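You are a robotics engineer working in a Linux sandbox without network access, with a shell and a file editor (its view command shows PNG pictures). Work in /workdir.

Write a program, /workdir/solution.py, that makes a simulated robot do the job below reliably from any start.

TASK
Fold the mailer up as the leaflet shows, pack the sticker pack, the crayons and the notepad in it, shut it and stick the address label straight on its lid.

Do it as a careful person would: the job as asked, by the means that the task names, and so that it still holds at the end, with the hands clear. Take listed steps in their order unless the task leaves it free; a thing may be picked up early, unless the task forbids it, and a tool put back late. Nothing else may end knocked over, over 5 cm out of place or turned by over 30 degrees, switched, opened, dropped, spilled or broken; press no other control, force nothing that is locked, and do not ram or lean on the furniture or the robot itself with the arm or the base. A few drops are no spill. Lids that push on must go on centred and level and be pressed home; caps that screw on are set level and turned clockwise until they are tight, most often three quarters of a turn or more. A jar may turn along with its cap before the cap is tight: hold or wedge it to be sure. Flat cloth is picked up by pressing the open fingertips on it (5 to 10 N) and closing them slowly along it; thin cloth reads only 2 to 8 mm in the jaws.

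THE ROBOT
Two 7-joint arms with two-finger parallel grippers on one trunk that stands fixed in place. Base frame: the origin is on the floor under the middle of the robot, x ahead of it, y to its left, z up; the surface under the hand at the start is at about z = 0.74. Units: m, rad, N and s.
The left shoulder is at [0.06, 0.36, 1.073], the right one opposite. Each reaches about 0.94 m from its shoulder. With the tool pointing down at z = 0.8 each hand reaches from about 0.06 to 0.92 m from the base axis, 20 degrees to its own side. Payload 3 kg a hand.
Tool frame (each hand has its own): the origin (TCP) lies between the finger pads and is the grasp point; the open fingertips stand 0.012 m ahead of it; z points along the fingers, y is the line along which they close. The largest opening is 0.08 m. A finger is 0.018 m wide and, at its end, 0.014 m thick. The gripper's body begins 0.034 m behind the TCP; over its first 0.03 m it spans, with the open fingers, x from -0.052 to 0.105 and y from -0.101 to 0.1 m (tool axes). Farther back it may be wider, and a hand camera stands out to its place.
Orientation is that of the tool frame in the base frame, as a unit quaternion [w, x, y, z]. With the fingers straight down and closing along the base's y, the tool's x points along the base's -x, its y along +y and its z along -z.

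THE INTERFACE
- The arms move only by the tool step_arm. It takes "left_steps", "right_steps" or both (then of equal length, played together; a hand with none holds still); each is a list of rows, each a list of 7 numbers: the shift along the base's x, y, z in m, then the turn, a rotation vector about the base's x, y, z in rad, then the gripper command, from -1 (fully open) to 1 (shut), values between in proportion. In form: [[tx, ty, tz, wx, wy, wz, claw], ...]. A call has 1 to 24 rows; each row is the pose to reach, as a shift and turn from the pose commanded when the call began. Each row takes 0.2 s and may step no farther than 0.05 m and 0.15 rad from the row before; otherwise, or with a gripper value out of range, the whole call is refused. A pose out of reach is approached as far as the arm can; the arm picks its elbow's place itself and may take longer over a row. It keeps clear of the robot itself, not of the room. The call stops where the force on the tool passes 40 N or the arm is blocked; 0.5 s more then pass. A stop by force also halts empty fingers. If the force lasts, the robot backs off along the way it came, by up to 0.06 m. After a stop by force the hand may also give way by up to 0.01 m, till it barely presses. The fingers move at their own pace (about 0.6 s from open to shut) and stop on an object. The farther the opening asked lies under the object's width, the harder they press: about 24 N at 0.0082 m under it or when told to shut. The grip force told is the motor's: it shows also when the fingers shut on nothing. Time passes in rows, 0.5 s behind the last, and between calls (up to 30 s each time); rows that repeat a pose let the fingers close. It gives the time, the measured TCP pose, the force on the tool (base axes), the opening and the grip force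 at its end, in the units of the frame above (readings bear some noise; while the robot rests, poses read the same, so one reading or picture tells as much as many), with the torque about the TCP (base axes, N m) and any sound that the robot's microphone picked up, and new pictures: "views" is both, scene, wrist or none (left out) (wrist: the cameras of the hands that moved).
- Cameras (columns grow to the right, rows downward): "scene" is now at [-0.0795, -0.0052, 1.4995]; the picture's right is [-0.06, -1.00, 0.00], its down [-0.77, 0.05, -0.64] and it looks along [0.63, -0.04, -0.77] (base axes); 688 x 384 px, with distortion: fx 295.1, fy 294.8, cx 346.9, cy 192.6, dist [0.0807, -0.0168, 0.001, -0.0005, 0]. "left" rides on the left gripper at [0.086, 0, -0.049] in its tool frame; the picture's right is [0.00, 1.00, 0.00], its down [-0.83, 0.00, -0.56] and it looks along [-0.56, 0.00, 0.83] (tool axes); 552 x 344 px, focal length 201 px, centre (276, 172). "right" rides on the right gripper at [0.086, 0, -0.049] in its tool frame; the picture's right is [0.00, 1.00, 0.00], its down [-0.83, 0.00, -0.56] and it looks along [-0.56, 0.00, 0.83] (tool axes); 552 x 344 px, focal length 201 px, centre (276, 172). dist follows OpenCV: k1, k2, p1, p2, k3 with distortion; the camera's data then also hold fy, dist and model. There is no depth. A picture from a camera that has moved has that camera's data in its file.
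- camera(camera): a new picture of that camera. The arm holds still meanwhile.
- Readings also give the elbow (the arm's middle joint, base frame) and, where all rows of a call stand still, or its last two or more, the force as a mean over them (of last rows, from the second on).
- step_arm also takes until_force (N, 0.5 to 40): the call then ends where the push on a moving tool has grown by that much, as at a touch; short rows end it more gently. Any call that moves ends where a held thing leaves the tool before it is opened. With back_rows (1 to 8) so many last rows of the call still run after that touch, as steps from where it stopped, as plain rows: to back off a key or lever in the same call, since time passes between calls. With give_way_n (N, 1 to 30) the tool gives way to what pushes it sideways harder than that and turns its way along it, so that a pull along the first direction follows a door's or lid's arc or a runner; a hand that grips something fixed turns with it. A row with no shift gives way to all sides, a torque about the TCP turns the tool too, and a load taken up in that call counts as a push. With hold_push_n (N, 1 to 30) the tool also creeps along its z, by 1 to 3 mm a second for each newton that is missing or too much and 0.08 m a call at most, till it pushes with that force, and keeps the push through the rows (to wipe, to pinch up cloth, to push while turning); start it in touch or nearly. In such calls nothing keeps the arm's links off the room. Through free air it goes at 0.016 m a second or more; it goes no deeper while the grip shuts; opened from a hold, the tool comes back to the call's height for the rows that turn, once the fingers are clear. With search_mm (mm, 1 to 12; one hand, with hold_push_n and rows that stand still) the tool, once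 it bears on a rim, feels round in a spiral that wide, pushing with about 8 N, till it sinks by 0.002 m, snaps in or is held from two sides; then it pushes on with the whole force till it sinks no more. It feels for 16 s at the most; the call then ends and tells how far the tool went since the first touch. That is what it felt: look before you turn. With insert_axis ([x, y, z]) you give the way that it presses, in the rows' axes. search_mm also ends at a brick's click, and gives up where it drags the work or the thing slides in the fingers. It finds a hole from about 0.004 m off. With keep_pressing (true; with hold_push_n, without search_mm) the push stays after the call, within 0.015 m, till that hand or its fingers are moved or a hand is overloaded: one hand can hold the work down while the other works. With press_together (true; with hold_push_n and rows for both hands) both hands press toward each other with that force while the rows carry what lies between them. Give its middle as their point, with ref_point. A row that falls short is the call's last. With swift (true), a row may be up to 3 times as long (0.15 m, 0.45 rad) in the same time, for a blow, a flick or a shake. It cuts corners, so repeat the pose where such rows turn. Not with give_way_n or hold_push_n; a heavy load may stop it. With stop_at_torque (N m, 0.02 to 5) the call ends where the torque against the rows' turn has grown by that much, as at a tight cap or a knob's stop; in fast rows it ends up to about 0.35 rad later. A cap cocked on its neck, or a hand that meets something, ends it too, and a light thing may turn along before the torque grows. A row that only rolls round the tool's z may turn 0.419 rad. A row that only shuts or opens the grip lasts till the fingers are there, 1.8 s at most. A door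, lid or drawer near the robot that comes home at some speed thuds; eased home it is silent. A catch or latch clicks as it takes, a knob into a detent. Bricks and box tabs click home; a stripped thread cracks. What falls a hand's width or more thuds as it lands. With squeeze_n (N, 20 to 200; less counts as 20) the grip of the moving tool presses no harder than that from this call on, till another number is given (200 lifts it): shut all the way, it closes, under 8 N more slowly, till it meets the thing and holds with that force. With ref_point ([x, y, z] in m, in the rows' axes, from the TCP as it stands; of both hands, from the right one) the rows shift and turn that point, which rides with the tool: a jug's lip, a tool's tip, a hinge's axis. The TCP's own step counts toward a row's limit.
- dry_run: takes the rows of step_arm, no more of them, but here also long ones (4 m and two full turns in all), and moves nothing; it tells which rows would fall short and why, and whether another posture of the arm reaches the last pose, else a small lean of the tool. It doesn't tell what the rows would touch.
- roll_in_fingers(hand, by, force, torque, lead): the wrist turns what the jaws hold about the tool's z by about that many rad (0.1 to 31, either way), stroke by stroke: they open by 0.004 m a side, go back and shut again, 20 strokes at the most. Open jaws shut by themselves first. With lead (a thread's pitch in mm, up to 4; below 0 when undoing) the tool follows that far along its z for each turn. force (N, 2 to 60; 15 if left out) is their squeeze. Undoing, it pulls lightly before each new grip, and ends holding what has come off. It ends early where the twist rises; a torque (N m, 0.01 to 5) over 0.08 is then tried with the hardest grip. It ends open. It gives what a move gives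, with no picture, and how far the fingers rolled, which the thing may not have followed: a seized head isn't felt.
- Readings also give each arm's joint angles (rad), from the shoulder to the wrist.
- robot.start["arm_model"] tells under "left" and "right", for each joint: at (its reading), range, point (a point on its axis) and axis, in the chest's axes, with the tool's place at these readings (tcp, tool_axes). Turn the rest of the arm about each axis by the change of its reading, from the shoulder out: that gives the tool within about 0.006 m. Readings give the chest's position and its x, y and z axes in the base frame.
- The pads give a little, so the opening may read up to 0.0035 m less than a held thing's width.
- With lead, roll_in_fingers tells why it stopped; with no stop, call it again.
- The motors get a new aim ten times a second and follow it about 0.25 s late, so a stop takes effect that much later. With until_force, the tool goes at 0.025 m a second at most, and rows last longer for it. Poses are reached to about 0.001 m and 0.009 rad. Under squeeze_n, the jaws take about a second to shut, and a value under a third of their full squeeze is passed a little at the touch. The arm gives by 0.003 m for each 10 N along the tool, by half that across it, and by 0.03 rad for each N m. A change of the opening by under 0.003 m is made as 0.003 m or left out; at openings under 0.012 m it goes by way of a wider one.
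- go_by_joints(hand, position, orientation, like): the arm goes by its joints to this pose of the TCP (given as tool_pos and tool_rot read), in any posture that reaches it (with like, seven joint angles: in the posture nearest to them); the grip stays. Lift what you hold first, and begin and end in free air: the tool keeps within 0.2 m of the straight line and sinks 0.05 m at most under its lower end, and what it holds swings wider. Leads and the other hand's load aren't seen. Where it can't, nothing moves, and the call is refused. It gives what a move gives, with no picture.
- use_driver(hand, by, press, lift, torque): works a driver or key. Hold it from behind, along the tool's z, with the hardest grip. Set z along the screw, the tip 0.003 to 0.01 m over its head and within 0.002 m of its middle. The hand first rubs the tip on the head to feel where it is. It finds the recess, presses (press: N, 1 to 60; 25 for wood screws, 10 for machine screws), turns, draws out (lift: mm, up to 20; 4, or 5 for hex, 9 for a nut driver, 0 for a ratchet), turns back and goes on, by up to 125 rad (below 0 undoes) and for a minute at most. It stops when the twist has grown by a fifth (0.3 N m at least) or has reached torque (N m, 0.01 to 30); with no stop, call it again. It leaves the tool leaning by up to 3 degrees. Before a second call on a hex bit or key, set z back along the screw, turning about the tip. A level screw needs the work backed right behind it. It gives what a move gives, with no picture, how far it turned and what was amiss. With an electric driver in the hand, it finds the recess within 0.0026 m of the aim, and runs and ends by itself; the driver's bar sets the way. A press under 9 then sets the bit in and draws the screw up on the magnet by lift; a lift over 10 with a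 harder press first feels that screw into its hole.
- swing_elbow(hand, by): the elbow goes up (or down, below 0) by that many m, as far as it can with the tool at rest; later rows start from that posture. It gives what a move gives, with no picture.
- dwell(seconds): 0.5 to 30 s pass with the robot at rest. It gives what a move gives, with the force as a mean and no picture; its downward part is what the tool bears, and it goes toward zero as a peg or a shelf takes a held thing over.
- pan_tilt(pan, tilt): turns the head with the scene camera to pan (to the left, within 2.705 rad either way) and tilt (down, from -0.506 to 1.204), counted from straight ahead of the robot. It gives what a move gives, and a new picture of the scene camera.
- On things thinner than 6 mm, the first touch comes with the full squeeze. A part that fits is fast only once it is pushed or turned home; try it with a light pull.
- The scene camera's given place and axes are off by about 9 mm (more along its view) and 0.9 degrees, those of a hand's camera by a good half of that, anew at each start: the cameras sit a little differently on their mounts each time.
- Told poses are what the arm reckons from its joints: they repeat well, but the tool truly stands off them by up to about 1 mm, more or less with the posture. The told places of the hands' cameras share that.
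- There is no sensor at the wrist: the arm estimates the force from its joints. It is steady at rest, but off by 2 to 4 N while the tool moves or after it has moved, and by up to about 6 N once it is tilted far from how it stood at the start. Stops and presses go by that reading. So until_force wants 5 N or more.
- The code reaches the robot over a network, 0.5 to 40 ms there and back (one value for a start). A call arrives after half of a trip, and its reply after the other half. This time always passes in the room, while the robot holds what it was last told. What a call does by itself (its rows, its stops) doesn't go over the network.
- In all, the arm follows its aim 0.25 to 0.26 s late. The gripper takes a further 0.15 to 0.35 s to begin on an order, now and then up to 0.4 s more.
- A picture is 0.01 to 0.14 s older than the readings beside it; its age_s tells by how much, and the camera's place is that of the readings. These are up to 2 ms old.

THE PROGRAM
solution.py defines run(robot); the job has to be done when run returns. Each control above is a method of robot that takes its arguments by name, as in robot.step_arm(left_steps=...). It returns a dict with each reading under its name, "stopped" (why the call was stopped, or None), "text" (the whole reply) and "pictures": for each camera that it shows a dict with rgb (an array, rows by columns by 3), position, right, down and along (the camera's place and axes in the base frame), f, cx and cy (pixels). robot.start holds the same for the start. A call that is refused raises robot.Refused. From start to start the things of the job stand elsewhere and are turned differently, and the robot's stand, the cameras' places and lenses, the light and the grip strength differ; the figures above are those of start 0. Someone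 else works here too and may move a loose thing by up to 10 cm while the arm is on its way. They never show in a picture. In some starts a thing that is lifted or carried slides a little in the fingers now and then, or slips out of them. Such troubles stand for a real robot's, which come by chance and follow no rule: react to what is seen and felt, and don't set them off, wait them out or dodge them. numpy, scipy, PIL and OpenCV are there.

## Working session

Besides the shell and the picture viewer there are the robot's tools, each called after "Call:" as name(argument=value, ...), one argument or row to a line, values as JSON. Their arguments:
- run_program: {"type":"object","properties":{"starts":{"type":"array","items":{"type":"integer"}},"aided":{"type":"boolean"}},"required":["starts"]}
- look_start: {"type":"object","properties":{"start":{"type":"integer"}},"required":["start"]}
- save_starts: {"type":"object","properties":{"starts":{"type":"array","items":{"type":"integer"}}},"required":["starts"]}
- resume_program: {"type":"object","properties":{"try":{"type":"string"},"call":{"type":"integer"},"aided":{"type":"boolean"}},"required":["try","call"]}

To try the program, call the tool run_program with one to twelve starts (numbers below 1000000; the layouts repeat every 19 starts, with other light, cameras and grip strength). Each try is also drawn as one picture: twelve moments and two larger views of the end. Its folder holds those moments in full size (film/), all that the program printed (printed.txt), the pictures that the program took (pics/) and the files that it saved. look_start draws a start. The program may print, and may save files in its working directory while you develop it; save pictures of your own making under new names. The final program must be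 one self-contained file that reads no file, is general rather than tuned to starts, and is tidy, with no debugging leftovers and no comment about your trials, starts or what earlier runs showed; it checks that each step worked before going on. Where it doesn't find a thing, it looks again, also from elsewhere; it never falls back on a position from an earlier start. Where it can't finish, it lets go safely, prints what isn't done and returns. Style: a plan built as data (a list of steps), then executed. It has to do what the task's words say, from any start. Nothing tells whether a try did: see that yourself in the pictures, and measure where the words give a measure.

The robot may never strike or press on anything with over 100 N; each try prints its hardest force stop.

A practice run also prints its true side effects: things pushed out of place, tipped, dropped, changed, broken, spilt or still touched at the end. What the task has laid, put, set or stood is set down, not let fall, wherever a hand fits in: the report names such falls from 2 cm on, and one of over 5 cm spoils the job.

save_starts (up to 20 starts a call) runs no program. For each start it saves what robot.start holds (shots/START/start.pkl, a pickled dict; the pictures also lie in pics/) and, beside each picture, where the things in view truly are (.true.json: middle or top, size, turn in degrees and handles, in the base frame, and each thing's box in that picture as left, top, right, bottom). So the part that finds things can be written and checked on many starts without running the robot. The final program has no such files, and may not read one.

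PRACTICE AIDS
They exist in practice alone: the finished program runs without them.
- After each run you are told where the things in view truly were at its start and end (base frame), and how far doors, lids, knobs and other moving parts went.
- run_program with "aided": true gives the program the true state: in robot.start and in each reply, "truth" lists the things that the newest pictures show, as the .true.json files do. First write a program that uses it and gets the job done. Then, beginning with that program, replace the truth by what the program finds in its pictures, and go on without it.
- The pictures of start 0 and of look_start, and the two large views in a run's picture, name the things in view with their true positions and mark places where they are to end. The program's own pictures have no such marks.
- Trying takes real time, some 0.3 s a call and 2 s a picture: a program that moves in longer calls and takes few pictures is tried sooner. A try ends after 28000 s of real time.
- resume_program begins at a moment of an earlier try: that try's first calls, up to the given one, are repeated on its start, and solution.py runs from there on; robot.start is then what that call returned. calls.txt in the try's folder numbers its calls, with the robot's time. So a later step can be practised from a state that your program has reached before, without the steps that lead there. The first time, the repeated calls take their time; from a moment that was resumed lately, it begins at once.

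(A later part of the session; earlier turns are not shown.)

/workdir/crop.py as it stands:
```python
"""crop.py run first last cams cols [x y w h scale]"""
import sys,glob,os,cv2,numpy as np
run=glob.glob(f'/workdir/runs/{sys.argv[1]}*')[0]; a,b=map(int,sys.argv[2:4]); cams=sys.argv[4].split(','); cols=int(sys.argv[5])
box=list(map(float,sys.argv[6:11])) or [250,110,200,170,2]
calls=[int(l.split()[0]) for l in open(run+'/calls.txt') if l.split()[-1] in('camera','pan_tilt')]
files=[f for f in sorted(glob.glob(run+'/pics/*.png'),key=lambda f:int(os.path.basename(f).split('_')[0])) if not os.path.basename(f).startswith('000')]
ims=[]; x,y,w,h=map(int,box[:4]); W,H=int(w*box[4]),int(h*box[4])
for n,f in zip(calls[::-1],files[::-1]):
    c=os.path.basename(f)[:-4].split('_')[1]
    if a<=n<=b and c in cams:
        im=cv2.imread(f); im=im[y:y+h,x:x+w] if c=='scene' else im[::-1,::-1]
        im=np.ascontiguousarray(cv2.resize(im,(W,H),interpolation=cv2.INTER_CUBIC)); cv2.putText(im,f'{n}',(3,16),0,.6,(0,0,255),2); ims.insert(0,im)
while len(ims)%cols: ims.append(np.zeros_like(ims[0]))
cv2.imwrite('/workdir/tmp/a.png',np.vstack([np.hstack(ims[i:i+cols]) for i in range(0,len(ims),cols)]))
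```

```bash
cd /workdir && grep -n "LFE\|RFE:" runs/078*/log.txt | grep "FE:" | cut -c1-200; ls runs/078_start81/pics | tail -12; cat src/b_model.py
```

```text
runs/078_start76/log.txt:12:  #142 t=235 at 0.463,-0.028,5 [0.97] RBE:83 RFE:78 BW:75 L:8 || M[0,2,2 y-0.4 t0] BW=74 FW=90 L=10 RBE=83 RFE=81
runs/078_start76/log.txt:16:  #182 t=296 at 0.444,-0.030,10 [0.95] LBE:90 LFE:78 BW:77 L:9 || M[1,0,2 y0.1 t0] BW=77 FW=90 LBE=84 LFE=78 L=9 RBE=82 RFE=80
runs/078_start78/log.txt:13:  #157 t=251 at 0.425,0.030,-10 [0.95] RBE:83 RFE:77 BW:75 L:6 || M[-2,1,2 y-0.4 t0] BW=73 FW=90 L=10 RFE=78
runs/078_start78/log.txt:17:  #198 t=312 at 0.474,-0.042,-0 [0.93] LBE:84 LFE:78 BW:75 L:7 || M[0,0,2 y-0.5 t0] BW=73 FW=90 LBE=84 LFE=80 L=9 RBE=83 RFE=78
runs/078_start79/log.txt:17:  #217 t=312 at 0.447,0.011,-5 [0.9] RBE:87 RFE:70 BW:73 L:8 || M[-1,-2,2 y0.5 t0] BW=71 FW=90 L=10 RBE=84 RFE=76
runs/078_start79/log.txt:21:  #258 t=371 at 0.464,0.000,0 [0.97] LBE:86 LFE:78 BW:71 L:12 || M[-1,2,1 y-0.1 t0] BW=74 FW=90 LBE=83 LFE=81 L=9 RBE=84 RFE=76
runs/078_start80/log.txt:15:  #191 t=285 at 0.474,-0.000,0 [0.99] RBE:83 RFE:78 BW:74 L:10 || M[-1,1,2 y-0.3 t0] BW=74 FW=90 L=10 RBE=82 RFE=80
runs/078_start80/log.txt:19:  #231 t=344 at 0.466,-0.021,5 [0.93] LBE:87 LFE:77 BW:69 L:10 || M[-0,1,2 y-0.6 t0] BW=69 FW=90 LBE=84 LFE=78 L=9 RBE=82 RFE=80
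runs/078_start81/log.txt:14:  #177 t=272 at 0.400,-0.069,20 [0.99] RBE:84 RFE:78 BW:68 L:8 || M[-1,0,2 y-0.2 t0] BW=68 FW=90 L=9 RFE=78
runs/078_start81/log.txt:18:  #219 t=338 at 0.552,-0.152,-15 [0.94] LBE:86 LFE:41 BW:76 L:9 || M[0,-1,2 y-0.0 t0] BW=76 FW=90 LBE=86 LFE=79 L=9 RBE=84 RFE=78
runs/078_start81/log.txt:20:  #229 t=350 at 0.552,-0.152,-15 [0.88] LFE:59 LBE:86 BW:76 L:9 || M[-0,0,1 y0.1 t0] PUSHED order tray 6,5 bw~76 RBE=84 RFE=78
runs/078_start81/log.txt:23:  #248 t=375 at 0.551,-0.153,-15 [0.96] LBE:86 LFE:41 BW:75 L:8 || M[-1,0,2 y-0.1 t0] BW=75 FW=90 LBE=86 LFE=82 L=9 RBE=84 RFE=78
runs/078_start81/log.txt:25:  #257 t=386 at 0.552,-0.153,-15 [0.85] LFE:68 LBE:86 BW:76 L:9 || M[-1,-0,1 y-0.1 t0] bw~75 RBE=84 RFE=78
runs/078_start81/log.txt:28:  #275 t=409 at 0.552,-0.153,-15 [0.95] LBE:86 LFE:41 BW:75 L:8 || M[-1,1,2 y-0.1 t0] BW=75 FW=90 LBE=86 LFE=84 L=8 RBE=84 RFE=78
runs/078_start83/log.txt:16:  #207 t=302 at 0.416,-0.050,15 [0.98] RBE:86 RFE:78 BW:73 L:10 || M[-1,1,2 y-0.3 t0] BW=73 FW=90 L=10 RBE=84 RFE=79
runs/078_start83/log.txt:20:  #248 t=364 at 0.533,-0.151,-20 [0.95] LBE:84 LFE:48 BW:73 L:9 || M[-2,-0,2 y-0.2 t0] BW=73 FW=90 LBE=84 LFE=79 L=9 RBE=84 RFE=79
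runs/078_start83/log.txt:22:  #258 t=377 at 0.532,-0.151,-20 [0.9] LFE:54 LBE:83 BW:73 L:9 || M[-1,0,1 y-0.1 t0] bw~74 RBE=84 RFE=79
runs/078_start83/log.txt:25:  #277 t=403 at 0.533,-0.151,-20 [0.95] LBE:85 LFE:48 BW:74 L:8 || M[-1,-1,2 y-0.2 t0] BW=73 FW=90 LBE=84 LFE=83 L=9 RBE=84 RFE=79
runs/078_start83/log.txt:27:  #287 t=416 at 0.533,-0.152,-20 [0.91] LFE:55 LBE:85 BW:74 L:9 || M[-2,-0,1 y-0.0 t0] bw~73 RBE=84 RFE=79
runs/078_start83/log.txt:30:  #306 t=440 at 0.533,-0.152,-20 [0.95] LBE:84 LFE:48 BW:74 L:7 || M[-0,-1,2 y-0.1 t0] BW=73 FW=90 LBE=84 LFE=84 L=9 RBE=84 RFE=79
runs/078_start84/log.txt:14:  #175 t=271 at 0.473,-0.069,6 [0.97] RBE:85 RFE:78 BW:76 L:8 || M[1,1,2 y-0.7 t0] BW=75 FW=90 L=10 RBE=84 RFE=80
runs/078_start84/log.txt:18:  #214 t=329 at 0.475,-0.119,6 [0.85] LBE:90 LFE:70 BW:78 L:7 || M[2,-2,2 y-1.4 t0] BW=76 FW=90 LBE=83 LFE=76 L=9 RBE=83 RFE=79
runs/078_start88/log.txt:13:  #156 t=250 at 0.447,-0.080,10 [0.97] RBE:86 RFE:78 BW:76 L:9 || M[-1,-2,2 y0.5 t0] BW=76 FW=90 L=9 RBE=83 RFE=78
runs/078_start88/log.txt:17:  #196 t=308 at 0.485,-0.120,-0 [0.95] LBE:102 LFE:78 BW:74 L:7 || M[-0,-1,2 y0.5 t0] BW=72 FW=90 LBE=84 LFE=79 L=9 RBE=83 RFE=77
runs/078_start90/log.txt:13:  #159 t=250 at 0.435,0.001,25 [0.98] RBE:84 RFE:78 BW:74 L:9 || M[-1,0,2 y-0.1 t0] BW=73 FW=90 L=9 RBE=82 RFE=78
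runs/078_start90/log.txt:17:  #200 t=313 at 0.483,-0.061,-5 [0.93] LBE:84 LFE:78 BW:70 L:10 || M[0,1,2 y0.4 t0] BW=70 FW=90 LBE=83 LFE=79 L=9 RBE=82 RFE=78
runs/078_start91/log.txt:16:  #175 t=268 at 0.429,-0.069,20 [0.97] RBE:84 RFE:78 BW:72 L:10 || M[-0,2,2 y-0.4 t0] BW=71 FW=90 L=10 RBE=83 RFE=79
runs/078_start91/log.txt:20:  #213 t=327 at 0.451,-0.152,10 [0.89] LBE:78 LFE:79 BW:70 L:10 || M[0,1,2 y0.3 t0] BW=70 FW=90 LBE=82 LFE=79 L=9 RBE=83 RFE=79
runs/078_start92/log.txt:16:  #188 t=297 at 0.552,-0.051,-10 [0.93] RBE:85 RFE:70 BW:77 L:7 || M[-2,0,2 y-0.1 t0] BW=75 FW=90 L=9 RBE=82 RFE=77
runs/078_start92/log.txt:20:  #228 t=357 at 0.504,-0.109,-5 [0.89] LBE:85 LFE:72 BW:75 L:8 || M[2,-0,1 y0.2 t0] BW=74 FW=90 LBE=81 LFE=79 L=9 RBE=82 RFE=76
runs/078_start93/log.txt:14:  #174 t=262 at 0.463,-0.020,5 [0.98] RBE:85 RFE:72 BW:71 L:9 || M[0,2,2 y-0.3 t0] BW=71 FW=90 L=9 RBE=83 RFE=81
runs/078_start93/log.txt:18:  #215 t=322 at 0.443,-0.029,10 [0.97] LBE:85 LFE:78 BW:72 L:8 || M[1,1,2 y-0.4 t0] BW=72 FW=90 LBE=82 LFE=78 L=9 RBE=83 RFE=80
286_left.json
286_left.png
287_right.json
287_right.png
292_scene.json
292_scene.png
293_left.json
293_left.png
298_scene.json
298_scene.png
299_left.json
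299_left.png


# ---------------------------------------------------------------- the blank

CARD = 3.0
SPRUNG, LATCHED = (56, 48, 62), (90, 84, 96)     # a rolled side's three bends without and with its tabs in
SHUT = {"lid": 90.0, "tuck flap": 90.0}
Rim = namedtuple("Rim", "numbers points outward")


class Panel:
    """A convex piece of the blank. It hangs on its parent by a crease through `pivot` and points `outward`."""

    def __init__(self, parent, pivot, outward, outline):
        self.parent, self.pivot, self.outward = parent, np.array(pivot, float), outward
        self.outline = cv2.convexHull(np.float32(outline))[:, 0].astype(float)
        self.sides = np.roll(self.outline, -1, axis=0) - self.outline
        normals = self.sides[:, ::-1] * (1, -1) / np.linalg.norm(self.sides, axis=1, keepdims=True)
        self.bounds = normals, (normals * self.outline).sum(1)


def _flap(parent, pivot, outward, half_outline):
    """A flap that is symmetric about its middle; the outline is given as (along the crease, outward)."""
    across, out = heading(outward - 90)[:2], heading(outward)[:2]
    return Panel(parent, pivot, outward, [pivot + s * a * across + b * out for a, b in half_outline for s in (1, -1)])


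def _blank():
    """The panels in the blank's frame: X to the right, Y toward the lid, origin in the middle of the base."""
    panels = {
        "base": _flap(None, (0, 59.0), -90, [(98.3, 0), (98.3, 118)]),
        "front wall": _flap("base", (0, -59.0), -90, [(94.8, 0), (94.8, 58)]),
        "back wall": _flap("base", (0, 59.0), 90, [(94.8, 0), (94.8, 58.1)]),
        "lid": _flap("back wall", (0, 117.1), 90, [(88, 0), (88, 114.6)]),
        "tuck flap": _flap("lid", (0, 231.7), 90, [(83, 0), (83, 33), (77.5, 43.5), (70, 49), (61, 51.3)]),
    }
    ear = np.array([(94.8, 61.7), (146, 61.7), (150, 66), (150, 99), (125.5, 112.7), (94.8, 115)])
    wing = np.array([(87, 117.5), (94, 119), (105.5, 126), (117.5, 137.5), (128.5, 153), (136, 167.5), (136, 207.5), (87, 225)])
    for hand, s in SIDE.items():
        out = 90 - 90 * s
        panels.update({
            hand + " front ear": Panel("front wall", (94.8 * s, -88), out, ear * (s, -1)),
            hand + " back ear": Panel("back wall", (94.8 * s, 88), out, ear * (s, 1)),
            hand + " lid wing": Panel("lid", (87.0 * s, 170), out, wing * (s, 1)),
            hand + " outer wall": _flap("base", (98.3 * s, 0), out, [(60, 0), (60, 58.1)]),
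            hand + " wall top": _flap(hand + " outer wall", (156.4 * s, 0), out, [(56, 0), (56, 6.7)]),
            hand + " inner wall": _flap(hand + " wall top", (163.1 * s, 0), out, [(56, 0), (53.2, 55.6)]),
        })
    return panels


def _rim():
    """Points every few mm along the sides of all panels."""
    rows = [(number, corner + side * (k + 0.5) / count, normal)
            for number, panel in enumerate(PANELS.values())
            for corner, side, normal in zip(panel.outline, panel.sides, panel.bounds[0])
            for count in [int(np.linalg.norm(side) / 7)] for k in range(count)]
    return Rim(*map(np.array, zip(*rows)))


PANELS = _blank()
RIM = _rim()
SPOTS = RIM.numbers[::4], np.column_stack([RIM.points - 5 * RIM.outward, np.full(len(RIM.points), CARD / 2)])[::4]


def lineage(name):
    """A panel and all those that it hangs on."""
    return [name] + lineage(PANELS[name].parent) if name else []


def side_bends(hand, state):
    return {f"{hand} {name}": angle for name, angle in zip(("outer wall", "wall top", "inner wall"), state)}


def possible_bends(name):
    """The ways in which a crease may stand; the three creases of a side go together, and so do lid and tuck flap."""
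    if name == "tuck flap":
        return [{"lid": float(lid), name: flap} for lid in span(0, 72, 6) for flap in (0.0, 30.0, 55.0)] + [dict(SHUT)]
    if "outer wall" in name:
        return [side_bends(name.split()[0], state) for state in ((0, 0, 0), (20, 0, 0), (40, 0, 0), SPRUNG, LATCHED)]
    return [{name: float(angle)} for angle in span(0, {"base": 36, "lid": 90}.get(name, 102), 6)]


def fold(angles):
    """For each panel the rotation and shift that take its flat coordinates to the folded ones.

    The base's own angle is how far the mailer has rocked back over its rear crease.
    """
    placed = {}
    for name, panel in PANELS.items():
        pivot = np.array([*panel.pivot, CARD / 2])
        own = turn(heading(panel.outward - 90), angles.get(name, 0.0))
        axes, shift = placed.get(panel.parent, (np.eye(3), np.zeros(3)))
        placed[name] = (axes @ own, shift + axes @ (pivot - own @ pivot))
    return placed
```

```bash
cd /workdir && cat tmp/reg.py | head -80; python3 crop.py 078_start81 216 220 scene,left 2 280 110 180 130 3.5
```

```text
"""regression of the checks on stored pictures"""
exec(open('vt.py').read())
import re,sys
from multiprocessing import Pool
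ab=lambda n:''.join(w[0] for w in n.split()).upper()+('n' if 'inner' in n else '')
def one(f):
    run=f.split('/')[1]; name=os.path.basename(f)[5:-4]
    st=pickle.loads(zlib.decompress(open(f,'rb').read())); j=state(run,name)
    L=[l for l in open(f'runs/{run}/log.txt') if (m:=re.match(r'  #(\d+) t=',l)) and int(m[1])>st['n']]
    if not L: return
    l=L[0]; n=int(re.match(r'  #(\d+)',l)[1]); head,truth=l.split('||')
    names=[p for p in PANELS if p in j.get('unsure',()) or (p not in('lid','back wall','base') and f' {ab(p)}:' in head)]
    if not names: return
    k=2 if j['holder'] else 3
    vs=views_of('runs/'+run,n-k+1,n,j['mounts'],gains=j.get('gains') if len(j.get('gains',()))==3 else None)
    if len(vs)!=k: return
    b=Bench.__new__(Bench); b.__dict__.update(j)
    fr,bends,share=b._match(vs,b.mailer,names)
    T=dict(re.findall(r'(\w+)=(-?\d+)',truth))
    return f"{run} {name} {share:.2f} "+' '.join(f"{ab(p)}:{bends[p]:.0f}/{T.get(ab(p),'?')}" for p in dict.fromkeys([*names,'back wall','lid']))
fs=sorted(f for p in sys.argv[1:] for f in glob.glob(f'runs/{p}*/state*c.pkl'))
with Pool(4) as p:
    for r in p.map(one,fs):
        if r: print(r)
```

View /workdir/tmp/a.png

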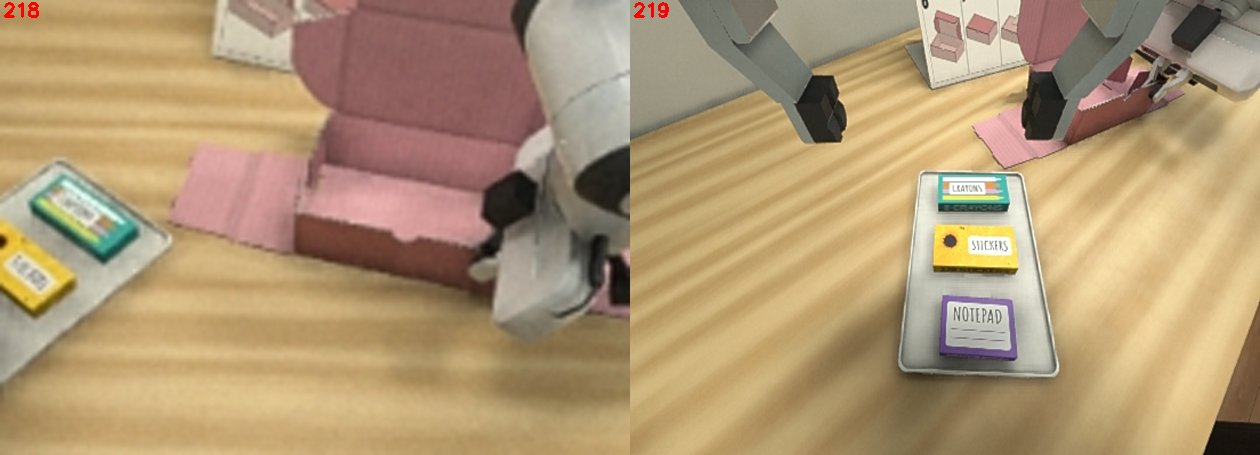

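```bash
cd /workdir && sed -n '/^class Arms/,$p' src/a_core.py; sed -n '/== 15/,/== 16/p' runs/078_start88/full.txt | grep -v '^      q' | cut -c1-220 | tail -n +28
```

```text
class Arms:
    """Moves the hands through lists of poses and keeps the latest readings."""

    def __init__(self, robot):
        self.robot, self.reply = robot, robot.start
        self.aim = {hand: self.measured(hand) for hand in HANDS}
        self.clicks = 0
        self.chains = {hand: Chain(hand, robot.start["arm_model"][hand], robot.start["chest position"])
                       for hand in HANDS}

    def measured(self, hand):
        axes = Rotation.from_quat(np.roll(self.reply[hand + "_tool_rot"], -1)).as_matrix()
        return Pose(np.array(self.reply[hand + "_tool_pos"]), axes, min(self.opening(hand), WIDEST))

    def opening(self, hand):
        return max(0.0, 1000 * self.reply[hand + "_opening"])

    def grip_force(self, hand):
        return self.reply[hand + "_grip_force"]

    def tip(self, hand):
        pose = self.measured(hand)
        return pose.place + pose.axes[:, 2] * FINGERTIP / 1000

    def wound_up(self, hand):
        """Whether the upper arm or the forearm is rolled far from its rest."""
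        return np.abs(np.array(self.reply[hand + "_joint angles"])[[2, 4]]).max() > 0.35

    def _rows(self, routes, pace, swing):
        rows = {hand: [self.aim[hand]] for hand in routes}
        for leg in range(max(map(len, routes.values()))):
            ends = {hand: (rows[hand][-1], route[min(leg, len(route) - 1)]) for hand, route in routes.items()}
            count = 1
            for hand, (start, end) in ends.items():
                samples = [between(hand, start, end, share).axes for share in np.linspace(0, 1, 9)]
                angle = 8 * max(angle_between(a, b) for a, b in zip(samples, samples[1:]))
                length = 1000 * np.linalg.norm(end.place - start.place)
                count = max(count, int(np.ceil(max(length / pace, angle / swing) - 1e-6)))
            for hand, (start, end) in ends.items():
                rows[hand] += [between(hand, start, end, (k + 1) / count) for k in range(count)]
        return {hand: poses[1:] for hand, poses in rows.items()}

    def move(self, routes, pace=40.0, swing=0.13, rest=0, may_stop=False, **options):
        """Plays each hand's list of poses, at most `pace` mm a row. Tells whether it ran to the end."""
        resting = {hand: [pose] for hand, pose in self.aim.items() if hand not in routes}
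        rows = {hand: poses + poses[-1:] * rest for hand, poses in self._rows(routes, pace, swing).items()}
        way = {hand: [self.aim[hand], *poses] for hand, poses in rows.items()}
        while any(rows.values()):
            count = min(self._rows_in_call(hand, poses) for hand, poses in rows.items())
            stop = self._call({hand: poses[:count] for hand, poses in rows.items()}, **options)
            # Card that springs away from half-open fingers passes for a lost load.
            sprang = re.search(r"row (\d+).*left the tool", stop) if all(poses[count - 1].gap for poses in rows.values()) else None
            if stop and resting:
                self._call(self._rows(resting, TOUCH, swing))     # a stop also takes the other hand's push away
            if stop and not (sprang or may_stop):
                self._retrace(way, pace, swing)
                raise Trouble("a move was stopped: " + stop)
            if stop and not sprang:
                return False
            if sprang:
                rows = self._rows({hand: poses[int(sprang[1]):] for hand, poses in rows.items()}, pace, swing)
            else:
                rows = {hand: poses[count:] for hand, poses in rows.items()}
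            self._mind_elbows(routes)
        return True

    def _retrace(self, way, pace, swing):
        """Takes the hands back through the poses by which they have come."""
        apart = sum(np.linalg.norm([pose.place - self.aim[hand].place for pose in poses], axis=1) for hand, poses in way.items())
        self.move({hand: poses[apart.argmin()::-1] for hand, poses in way.items()}, pace, swing, may_stop=True)

    def _call(self, rows, **options):
        """Plays the rows in one call and tells why it stopped, if it did."""
        steps = {hand + "_steps": [self._step(hand, pose) for pose in poses] for hand, poses in rows.items()}
        self.reply = self.robot.step_arm(**steps, **options)
        self.clicks += self.reply["text"].partition("heard:")[2].partition("\n")[0].count("click")
        self.aim.update({hand: poses[-1] for hand, poses in rows.items()})
        short = any(np.linalg.norm(self.measured(hand).place - self.aim[hand].place) > 0.02 for hand in rows)
        stop = self.reply["stopped"] or "it fell short" * short
        if stop:
            self.aim = {hand: opened(self.measured(hand), pose.gap) for hand, pose in self.aim.items()}
        return stop

    def _mind_elbows(self, hands):
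        for hand in hands:
            strayed = self.chains[hand].swing(np.array(self.reply[hand + "_joint angles"])) < -ELBOW_SWING
            if strayed or abs(self.reply[hand + "_elbow"][1]) > ELBOW_ROOM[hand]:
                self.reply = self.robot.swing_elbow(hand=hand, by=0.1)

    def _rows_in_call(self, hand, poses):
        """An elbow wanders as the hand turns, so a call ends once the hand has turned some way."""
        turned = [angle_between(self.aim[hand].axes, pose.axes) for pose in poses[:24]]
        return next((k for k, angle in enumerate(turned) if angle > max(0.45, turned[0])), len(turned))

    def _step(self, hand, pose):
        aim = self.aim[hand]
        rotation = Rotation.from_matrix(pose.axes @ aim.axes.T).as_rotvec()
        return [float(v) for v in (*(pose.place - aim.place), *rotation, np.clip(1 - 2 * pose.gap / WIDEST, -1, 1))]

    def go(self, hand, *poses, **options):
        return self.move({hand: list(poses)}, **options)

    def grip(self, hand, gap, **options):
        """Opens or shuts the fingers where they stand and gives the opening that they reach."""
        self.go(hand, opened(self.aim[hand], gap), rest=2, **options)
        return self.opening(hand)

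    def take_posture(self, hand, joints, pose=None):
        """Goes by the joints to a pose, by default the present one, in the posture nearest to `joints`."""
        aim = self.aim[hand] = opened(pose or self.aim[hand], self.aim[hand].gap)
        orientation = np.roll(Rotation.from_matrix(aim.axes).as_quat(), 1)
        self.reply = self.robot.go_by_joints(hand=hand, position=aim.place.tolist(),
                                             orientation=orientation.tolist(), like=list(joints))

    def wait(self, seconds):
        while seconds > 0:
            self.reply = self.robot.dwell(seconds=float(np.clip(seconds, 0.5, 30)))
            seconds -= 30
458 t=633 clamp_lid:1382 l -46,27,171 F 1,-3,-2 o78.0 | r 82,-66,65 F 1,-2,10 o0.0 g22  
459 t=635 clamp_lid:1382 l -45,28,158 F -1,-3,-1 o78.3 | r 82,-66,65 F 0,-1,10 o0.0 g23  
460 t=636 clamp_lid:1382 l -45,27,152 F 1,-3,2 o78.3 | r 82,-66,65 F 0,-2,10 o0.0 g22  
461 t=637 clamp_lid:1382 l -45,27,146 F -1,-3,0 o78.3 | r 82,-66,65 F 0,-1,10 o0.0 g22  
462 t=638 clamp_lid:1382 l -45,27,141 F -1,-4,2 o66.0 | r 82,-66,65 F 0,-2,10 o0.0 g23  
463 t=640 clamp_lid:1382 l -45,28,137 F 2,-4,3 o61.2 | r 82,-66,65 F 0,-1,10 o0.0 g22  
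464 t=641 clamp_lid:1382 l -45,30,136 F 3,-4,3 o55.5 | r 82,-66,65 F 1,-2,10 o0.0 g23  
465 t=643 tuck_flap_in:1403 l -45,3,118 F 0,-0,2 o56.1 g3 | r 82,-66,65 F 0,-0,10 o0.0 g23  
466 t=645 tuck_flap_in:1403 l -45,-16,90 F 2,-2,5 o56.1 g3 | r 82,-66,65 F -0,-1,11 o0.0 g22  
467 t=647 tuck_flap_in:1404 l -45,-21,75 F -1,-5,7 o55.8 g2 | r 82,-66,65 F 0,-1,11 o0.0 g23  
468 t=648 tuck_flap_in:1405 l -44,-21,75 F 1,-3,1 o56.1 g3 | r 86,-67,69 F 2,-1,-3 o0.0 g23 stopped in row 1 (left hand): the held thing left the tool; the commanded pose is now the  
469 t=649 tuck_flap_in:1405 l -44,-20,73 F 2,-4,4 o56.1 g2 | r 86,-67,69 F 2,-1,-3 o0.0 g23  
470 t=650 tuck_flap_in:1405 l -45,-20,73 F 1,-1,3 o56.1 g3 | r 84,-66,65 F 6,-5,14 o0.0 g22  
  TROUBLE a move was stopped: stopped in row 1 (left hand): the held thing left the tool; the commanded pose is now the measured one
471 t=651 back_off:1516 l -45,-38,160 F 2,-1,-2 o55.2 | r 84,-66,65 F 5,-4,12 o0.0 g22  
472 t=654 back_off:1515 l -45,-38,159 F 2,-1,-2 o55.2 | r 84,-66,67 F 1,-2,-1 o30.0  
473 t=656 back_off:1516 l -45,-38,159 F 3,-2,-2 o55.2 | r 156,-67,113 F -1,-2,-3 o30.0  
474 t=659 go_by_joints retire:761 l -45,-38,159 F 1,-3,-1 o55.2 | r 381,-44,251 F 1,-3,-1 o30.0  
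475 t=660 retire:763 l -151,-44,174 F 1,-2,0 o64.2 | r 363,-45,231 F 3,-1,0 o48.9  
476 t=662 retire:763 l -257,-50,190 F -0,-2,2 o74.1 | r 344,-45,212 F 2,-1,-0 o68.1  
477 t=664 retire:763 l -329,-54,200 F -1,-1,-1 o80.1 | r 331,-45,200 F 2,-1,1 o80.1  
478 t=665 go_by_joints retire:765 l -329,-54,201 F -1,-0,-0 o80.1 | r 331,-45,200 F 2,-1,1 o80.1  
479 t=666 locate:817 l -262,-38,211 F 0,-1,-1 o80.1 | r 331,-45,200 F 1,-1,1 o80.1  
480 t=667 locate:817 l -195,-21,223 F 2,-1,-1 o80.1 | r 331,-45,200 F 1,-0,0 o80.1  
481 t=668 locate:817 l -150,-10,231 F 2,0,0 o80.1 | r 331,-45,200 F 2,0,-0 o80.1  
483 t=671 go_by_joints retire:761 l -380,-56,250 F 1,-2,-0 o80.1 | r 331,-45,200 F 1,0,1 o80.1  
484 t=672 retire:763 l -330,-55,200 F 2,-2,-0 o80.1 | r 331,-45,200 F 1,-2,0 o80.1  
  #487 t=672 at 0.497,-0.045,2 [0.92] L:65 TF:101 BW:90 || M[0,-1,1 y-0.0 t0] bw~91 cray[-42,0,12 y-89 t0] LLW=88 L=64 RLW=90 TF=103 note[41,-0,28 y-90 t0] stic[40,-0,11 y-90 t0]
== 15 shut the lid (call 487, t=672, AGAIN)
488 t=674 approach:849 l -330,-53,200 F 3,-4,0 o80.1 | r 302,-74,188 F 3,-0,1 o66.9  
489 t=675 approach:849 l -330,-53,200 F 2,-3,0 o80.1 | r 274,-73,176 F 2,-2,-1 o54.9  
490 t=677 approach:849 l -330,-53,200 F 1,-2,-0 o80.1 | r 245,-71,164 F 0,-2,1 o42.0  
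491 t=678 approach:849 l -330,-53,200 F 0,-1,0 o80.1 | r 218,-70,153 F 2,-2,0 o29.1  
492 t=680 approach:849 l -330,-53,200 F 0,-1,0 o80.1 | r 190,-68,141 F 1,-2,-0 o17.1  
493 t=682 approach:849 l -330,-53,200 F 1,0,1 o80.1 | r 162,-67,130 F 1,-2,0 o4.2  
494 t=683 approach:849 l -330,-53,200 F 1,-0,0 o80.1 | r 152,-66,127 F 2,-1,1 o0.0 g26  
498 t=684 tuck_flap_in:1393 l -330,-53,200 F 1,-1,-0 o80.1 | r 92,-67,80 F 2,-2,-0 o0.0 g25  
499 t=685 press:1000 l -330,-53,200 F 0,-2,-1 o80.1 | r 82,-66,72 F -1,-1,-1 o0.0 g26  
500 t=687 press:1001 l -330,-53,200 F 0,-2,-0 o80.1 | r 82,-66,61 F 0,-1,1 o0.0 g26  
501 t=689 tuck_flap_in:1400 l -188,-52,219 F 0,-1,-2 o80.1 | r 82,-66,61 F 1,-3,-0 o0.0 g26  
502 t=690 tuck_flap_in:1400 l -45,-52,179 F 0,-1,1 o80.1 | r 82,-66,61 F -1,-2,-0 o0.0 g26  
503 t=692 clamp_lid:1380 l -45,-51,109 F -1,-2,0 o80.1 | r 82,-66,61 F -1,-1,-0 o0.0 g26  
504 t=694 clamp_lid:1382 l -46,-44,110 F 0,-2,1 o80.1 | r 82,-66,61 F -1,-1,-0 o0.0 g26  
505 t=695 clamp_lid:1382 l -45,-35,103 F 1,-2,0 o80.1 | r 82,-66,61 F -1,-1,-1 o0.0 g26  
506 t=696 clamp_lid:1382 l -45,-31,98 F 2,-0,2 o80.1 | r 82,-66,61 F -1,-1,-0 o0.0 g25  
507 t=698 clamp_lid:1382 l -46,-26,94 F 1,-2,2 o75.9 | r 82,-66,61 F -1,-1,-1 o0.0 g26  
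508 t=699 clamp_lid:1382 l -45,-22,91 F 1,-2,2 o68.1 | r 82,-66,61 F -1,-1,-1 o0.0 g26  
509 t=700 clamp_lid:1382 l -46,-19,89 F 1,-2,0 o61.2 | r 82,-66,61 F -1,-1,-0 o0.0 g26  
510 t=702 clamp_lid:1382 l -45,-16,90 F 2,-3,2 o55.5 | r 82,-66,61 F -1,-1,-0 o0.0 g25  
511 t=702 tuck_flap_in:1403 l -45,-16,89 F 2,-3,2 o55.5 | r 82,-66,61 F -1,-1,-0 o0.0 g26  
512 t=705 tuck_flap_in:1404 l -45,-20,73 F 0,-3,2 o56.1 | r 82,-66,61 F -1,-0,-1 o0.0 g26  
513 t=707 tuck_flap_in:1405 l -45,-20,73 F -0,-2,2 o56.1 | r 153,-67,126 F 0,-3,-2 o0.0 g26  
514 t=708 tuck_flap_in:1406 l -45,-23,71 F 2,-1,2 o62.1 | r 152,-67,126 F 0,-3,-2 o0.0 g26  
515 t=709 shut_lid:1414 l -46,-32,69 F 1,-2,1 o79.8 | r 152,-67,126 F 0,-2,-2 o0.0 g25  
516 t=712 shut_lid:1415 l -45,-36,56 F -4,-0,16 o80.1 | r 152,-67,127 F 0,-2,-2 o0.0 g26  
517 t=714 shut_lid:1416 l -45,-48,119 F 3,-2,-2 o80.1 | r 152,-67,126 F 0,-3,-3 o0.0 g26  
518 t=716 locate:817 l -150,-10,231 F 1,-2,-1 o80.1 | r 152,-67,126 F 1,1,-2 o0.0 g26  
520 t=718 go_by_joints retire:761 l -382,-37,250 F 1,-2,-1 o80.1 | r 152,-67,126 F 1,-1,-3 o0.0 g25  
521 t=721 go_by_joints retire:761 l -382,-37,250 F 1,-1,-2 o80.1 | r 379,-63,250 F -1,-1,-2 o0.0 g25  
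522 t=722 retire:763 l -332,-38,200 F -2,-3,-2 o80.1 | r 328,-62,200 F 2,-2,1 o80.1  
  #525 t=722 at 0.508,-0.041,5 [0.92] TF:57 L:52 BW:91 || M[-1,-2,1 y0.2 t0] bw~91 cray[-44,-1,12 y-88 t0] LLW=89 L=51 RLW=90 TF=58 note[41,-1,28 y-90 t0] stic[41,-2,11 y89 t0]
  TROUBLE the tuck flap stands at only 57 degrees
526 t=725 back_off:1516 l -331,-33,290 F 3,-2,-1 o80.1 | r 328,-88,200 F 2,-2,1 o80.1  
527 t=726 back_off:1516 l -331,-33,290 F 1,-1,-1 o80.1 | r 328,-88,290 F -1,-2,-0 o80.1  
528 t=727 go_by_joints retire:761 l -383,-18,250 F -0,-2,-0 o80.1 | r 328,-88,290 F -1,-2,0 o80.1  
529 t=728 go_by_joints retire:761 l -383,-18,251 F -0,-4,0 o80.1 | r 375,-82,250 F 0,-2,-0 o80.1  
530 t=729 retire:763 l -333,-22,200 F -1,-1,-1 o80.1 | r 325,-77,200 F 2,-2,-2 o80.1  
531 t=730 locate:817 l -254,-17,213 F 3,-2,-1 o80.1 | r 325,-77,200 F 1,-4,-2 o80.1  
532 t=732 locate:817 l -176,-12,226 F 2,-3,-1 o80.1 | r 325,-77,200 F 0,-4,-2 o80.1  
533 t=732 locate:817 l -151,-10,230 F 1,-2,-1 o80.1 | r 325,-77,200 F -0,-4,-1 o80.1  
535 t=735 go_by_joints retire:761 l -383,-18,250 F -0,-0,-0 o80.1 | r 325,-77,200 F 0,-2,0 o80.1  
536 t=736 retire:763 l -334,-22,200 F 0,-3,-2 o80.1 | r 325,-78,200 F 1,-2,-1 o80.1  
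  #539 t=736 at 0.508,-0.041,5 [0.92] L:51 TF:58 BW:91 || M[-1,-2,1 y0.2 t0] cray[-44,-1,12 y-88 t0] LLW=89 RLW=90 TF=58 note[41,-1,28 y-90 t0] stic[41,-2,11 y89 t0]
== 15 shut the lid (call 539, t=736, AGAIN)
540 t=738 approach:849 l -334,-23,200 F 1,-2,-1 o80.1 | r 297,-76,188 F 1,-2,-1 o66.9  
541 t=739 approach:849 l -333,-23,200 F 1,-2,-1 o80.1 | r 270,-74,175 F 2,-2,-1 o54.9  
542 t=740 approach:849 l -333,-23,200 F 1,-3,-1 o80.1 | r 243,-72,164 F 1,-2,0 o42.0  
543 t=741 approach:849 l -333,-23,200 F 2,-2,-1 o80.1 | r 216,-71,152 F 2,-3,-1 o29.1  
544 t=742 approach:849 l -333,-23,200 F 0,-2,-0 o80.1 | r 188,-70,142 F 2,-2,0 o17.1  
545 t=743 approach:849 l -334,-23,200 F -1,-1,1 o80.1 | r 162,-68,130 F 4,-1,-0 o3.9  
546 t=745 approach:849 l -333,-23,200 F -1,-2,0 o80.1 | r 152,-67,127 F 2,-1,-2 o0.0 g25  
550 t=746 tuck_flap_in:1393 l -333,-23,200 F -1,-3,-1 o80.1 | r 93,-67,80 F 2,-3,-1 o0.0 g26  
551 t=746 press:1000 l -333,-23,200 F -1,-3,0 o80.1 | r 83,-68,71 F 1,1,0 o0.0 g26  
552 t=748 press:1001 l -333,-23,200 F -0,-2,0 o80.1 | r 83,-67,65 F 2,-5,13 o0.0 g26  
553 t=750 tuck_flap_in:1400 l -189,-37,220 F 0,-2,1 o80.1 | r 82,-67,65 F 2,-4,13 o0.0 g26  
554 t=752 tuck_flap_in:1400 l -45,-51,180 F 1,-2,-1 o80.1 | r 82,-67,65 F 2,-5,14 o0.0 g26  
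555 t=754 clamp_lid:1380 l -45,-51,110 F 1,-3,-2 o80.1 | r 82,-67,65 F 2,-4,13 o0.0 g26  
556 t=755 clamp_lid:1382 l -45,-44,111 F -1,-3,-0 o80.1 | r 82,-67,65 F 2,-4,13 o0.0 g26  
557 t=757 clamp_lid:1382 l -45,-34,103 F -0,-2,-0 o80.1 | r 82,-67,65 F 2,-4,13 o0.0 g26  
558 t=758 clamp_lid:1382 l -45,-30,99 F 0,-0,-0 o80.1 | r 82,-67,65 F 2,-4,13 o0.0 g26  
559 t=759 clamp_lid:1382 l -46,-26,95 F 1,-2,-0 o76.2 | r 82,-66,65 F 2,-3,12 o0.0 g25  
560 t=760 clamp_lid:1382 l -45,-22,92 F 2,-4,0 o68.4 | r 82,-66,65 F 1,-3,12 o0.0 g26  
561 t=761 clamp_lid:1382 l -45,-18,89 F 0,-4,3 o60.9 | r 82,-66,65 F -0,-2,12 o0.0 g26  
562 t=763 clamp_lid:1382 l -45,-15,90 F -0,-3,1 o55.5 g3 | r 82,-66,65 F -0,-1,11 o0.0 g26  
563 t=764 tuck_flap_in:1403 l -45,-16,89 F -1,-3,2 o55.5 g2 | r 82,-66,65 F -0,-1,12 o0.0 g26  
564 t=766 tuck_flap_in:1404 l -45,-20,75 F -1,-2,5 o54.9 | r 82,-66,65 F -0,-1,11 o0.0 g26  
565 t=768 tuck_flap_in:1405 l -45,-19,73 F -0,-1,3 o54.9 | r 152,-67,127 F 0,-0,-2 o0.0 g26  
566 t=769 tuck_flap_in:1406 l -45,-23,71 F 1,-1,2 o61.8 | r 152,-67,126 F 1,-0,-2 o0.0 g26  
567 t=770 shut_lid:1414 l -45,-32,68 F 3,-1,-0 o79.8 | r 152,-67,126 F 1,-1,-1 o0.0 g26  
568 t=773 shut_lid:1415 l -45,-36,52 F -2,-3,4 o79.8 | r 152,-67,127 F 1,-1,-1 o0.0 g26  
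569 t=774 shut_lid:1416 l -46,-49,119 F 0,-1,-1 o79.8 | r 152,-67,126 F 1,-2,-0 o0.0 g26  
570 t=776 locate:817 l -150,-10,230 F 2,-2,-2 o79.8 | r 152,-67,127 F 1,-2,-2 o0.0 g25  
572 t=778 go_by_joints retire:761 l -383,-18,250 F -2,-2,1 o79.8 | r 152,-67,126 F 0,-1,-2 o0.0 g26  
573 t=782 go_by_joints retire:761 l -384,-18,250 F 2,-2,0 o79.8 | r 375,-82,250 F 1,-2,-0 o0.0 g26  
574 t=783 retire:763 l -334,-22,200 F -1,-2,-2 o79.8 | r 325,-77,200 F 2,-2,0 o80.1  
  #577 t=783 at 0.512,-0.042,3 [0.91] TF:87 L:86 BW:90 || M[-0,-1,1 y0.1 t0] LLW=89 L=91 RLW=90 TF=88 note[42,-1,28 y-90 t0] stic[41,-1,11 y89 t0]
== 16 stick the label on the lid (call 577, t=783)
```

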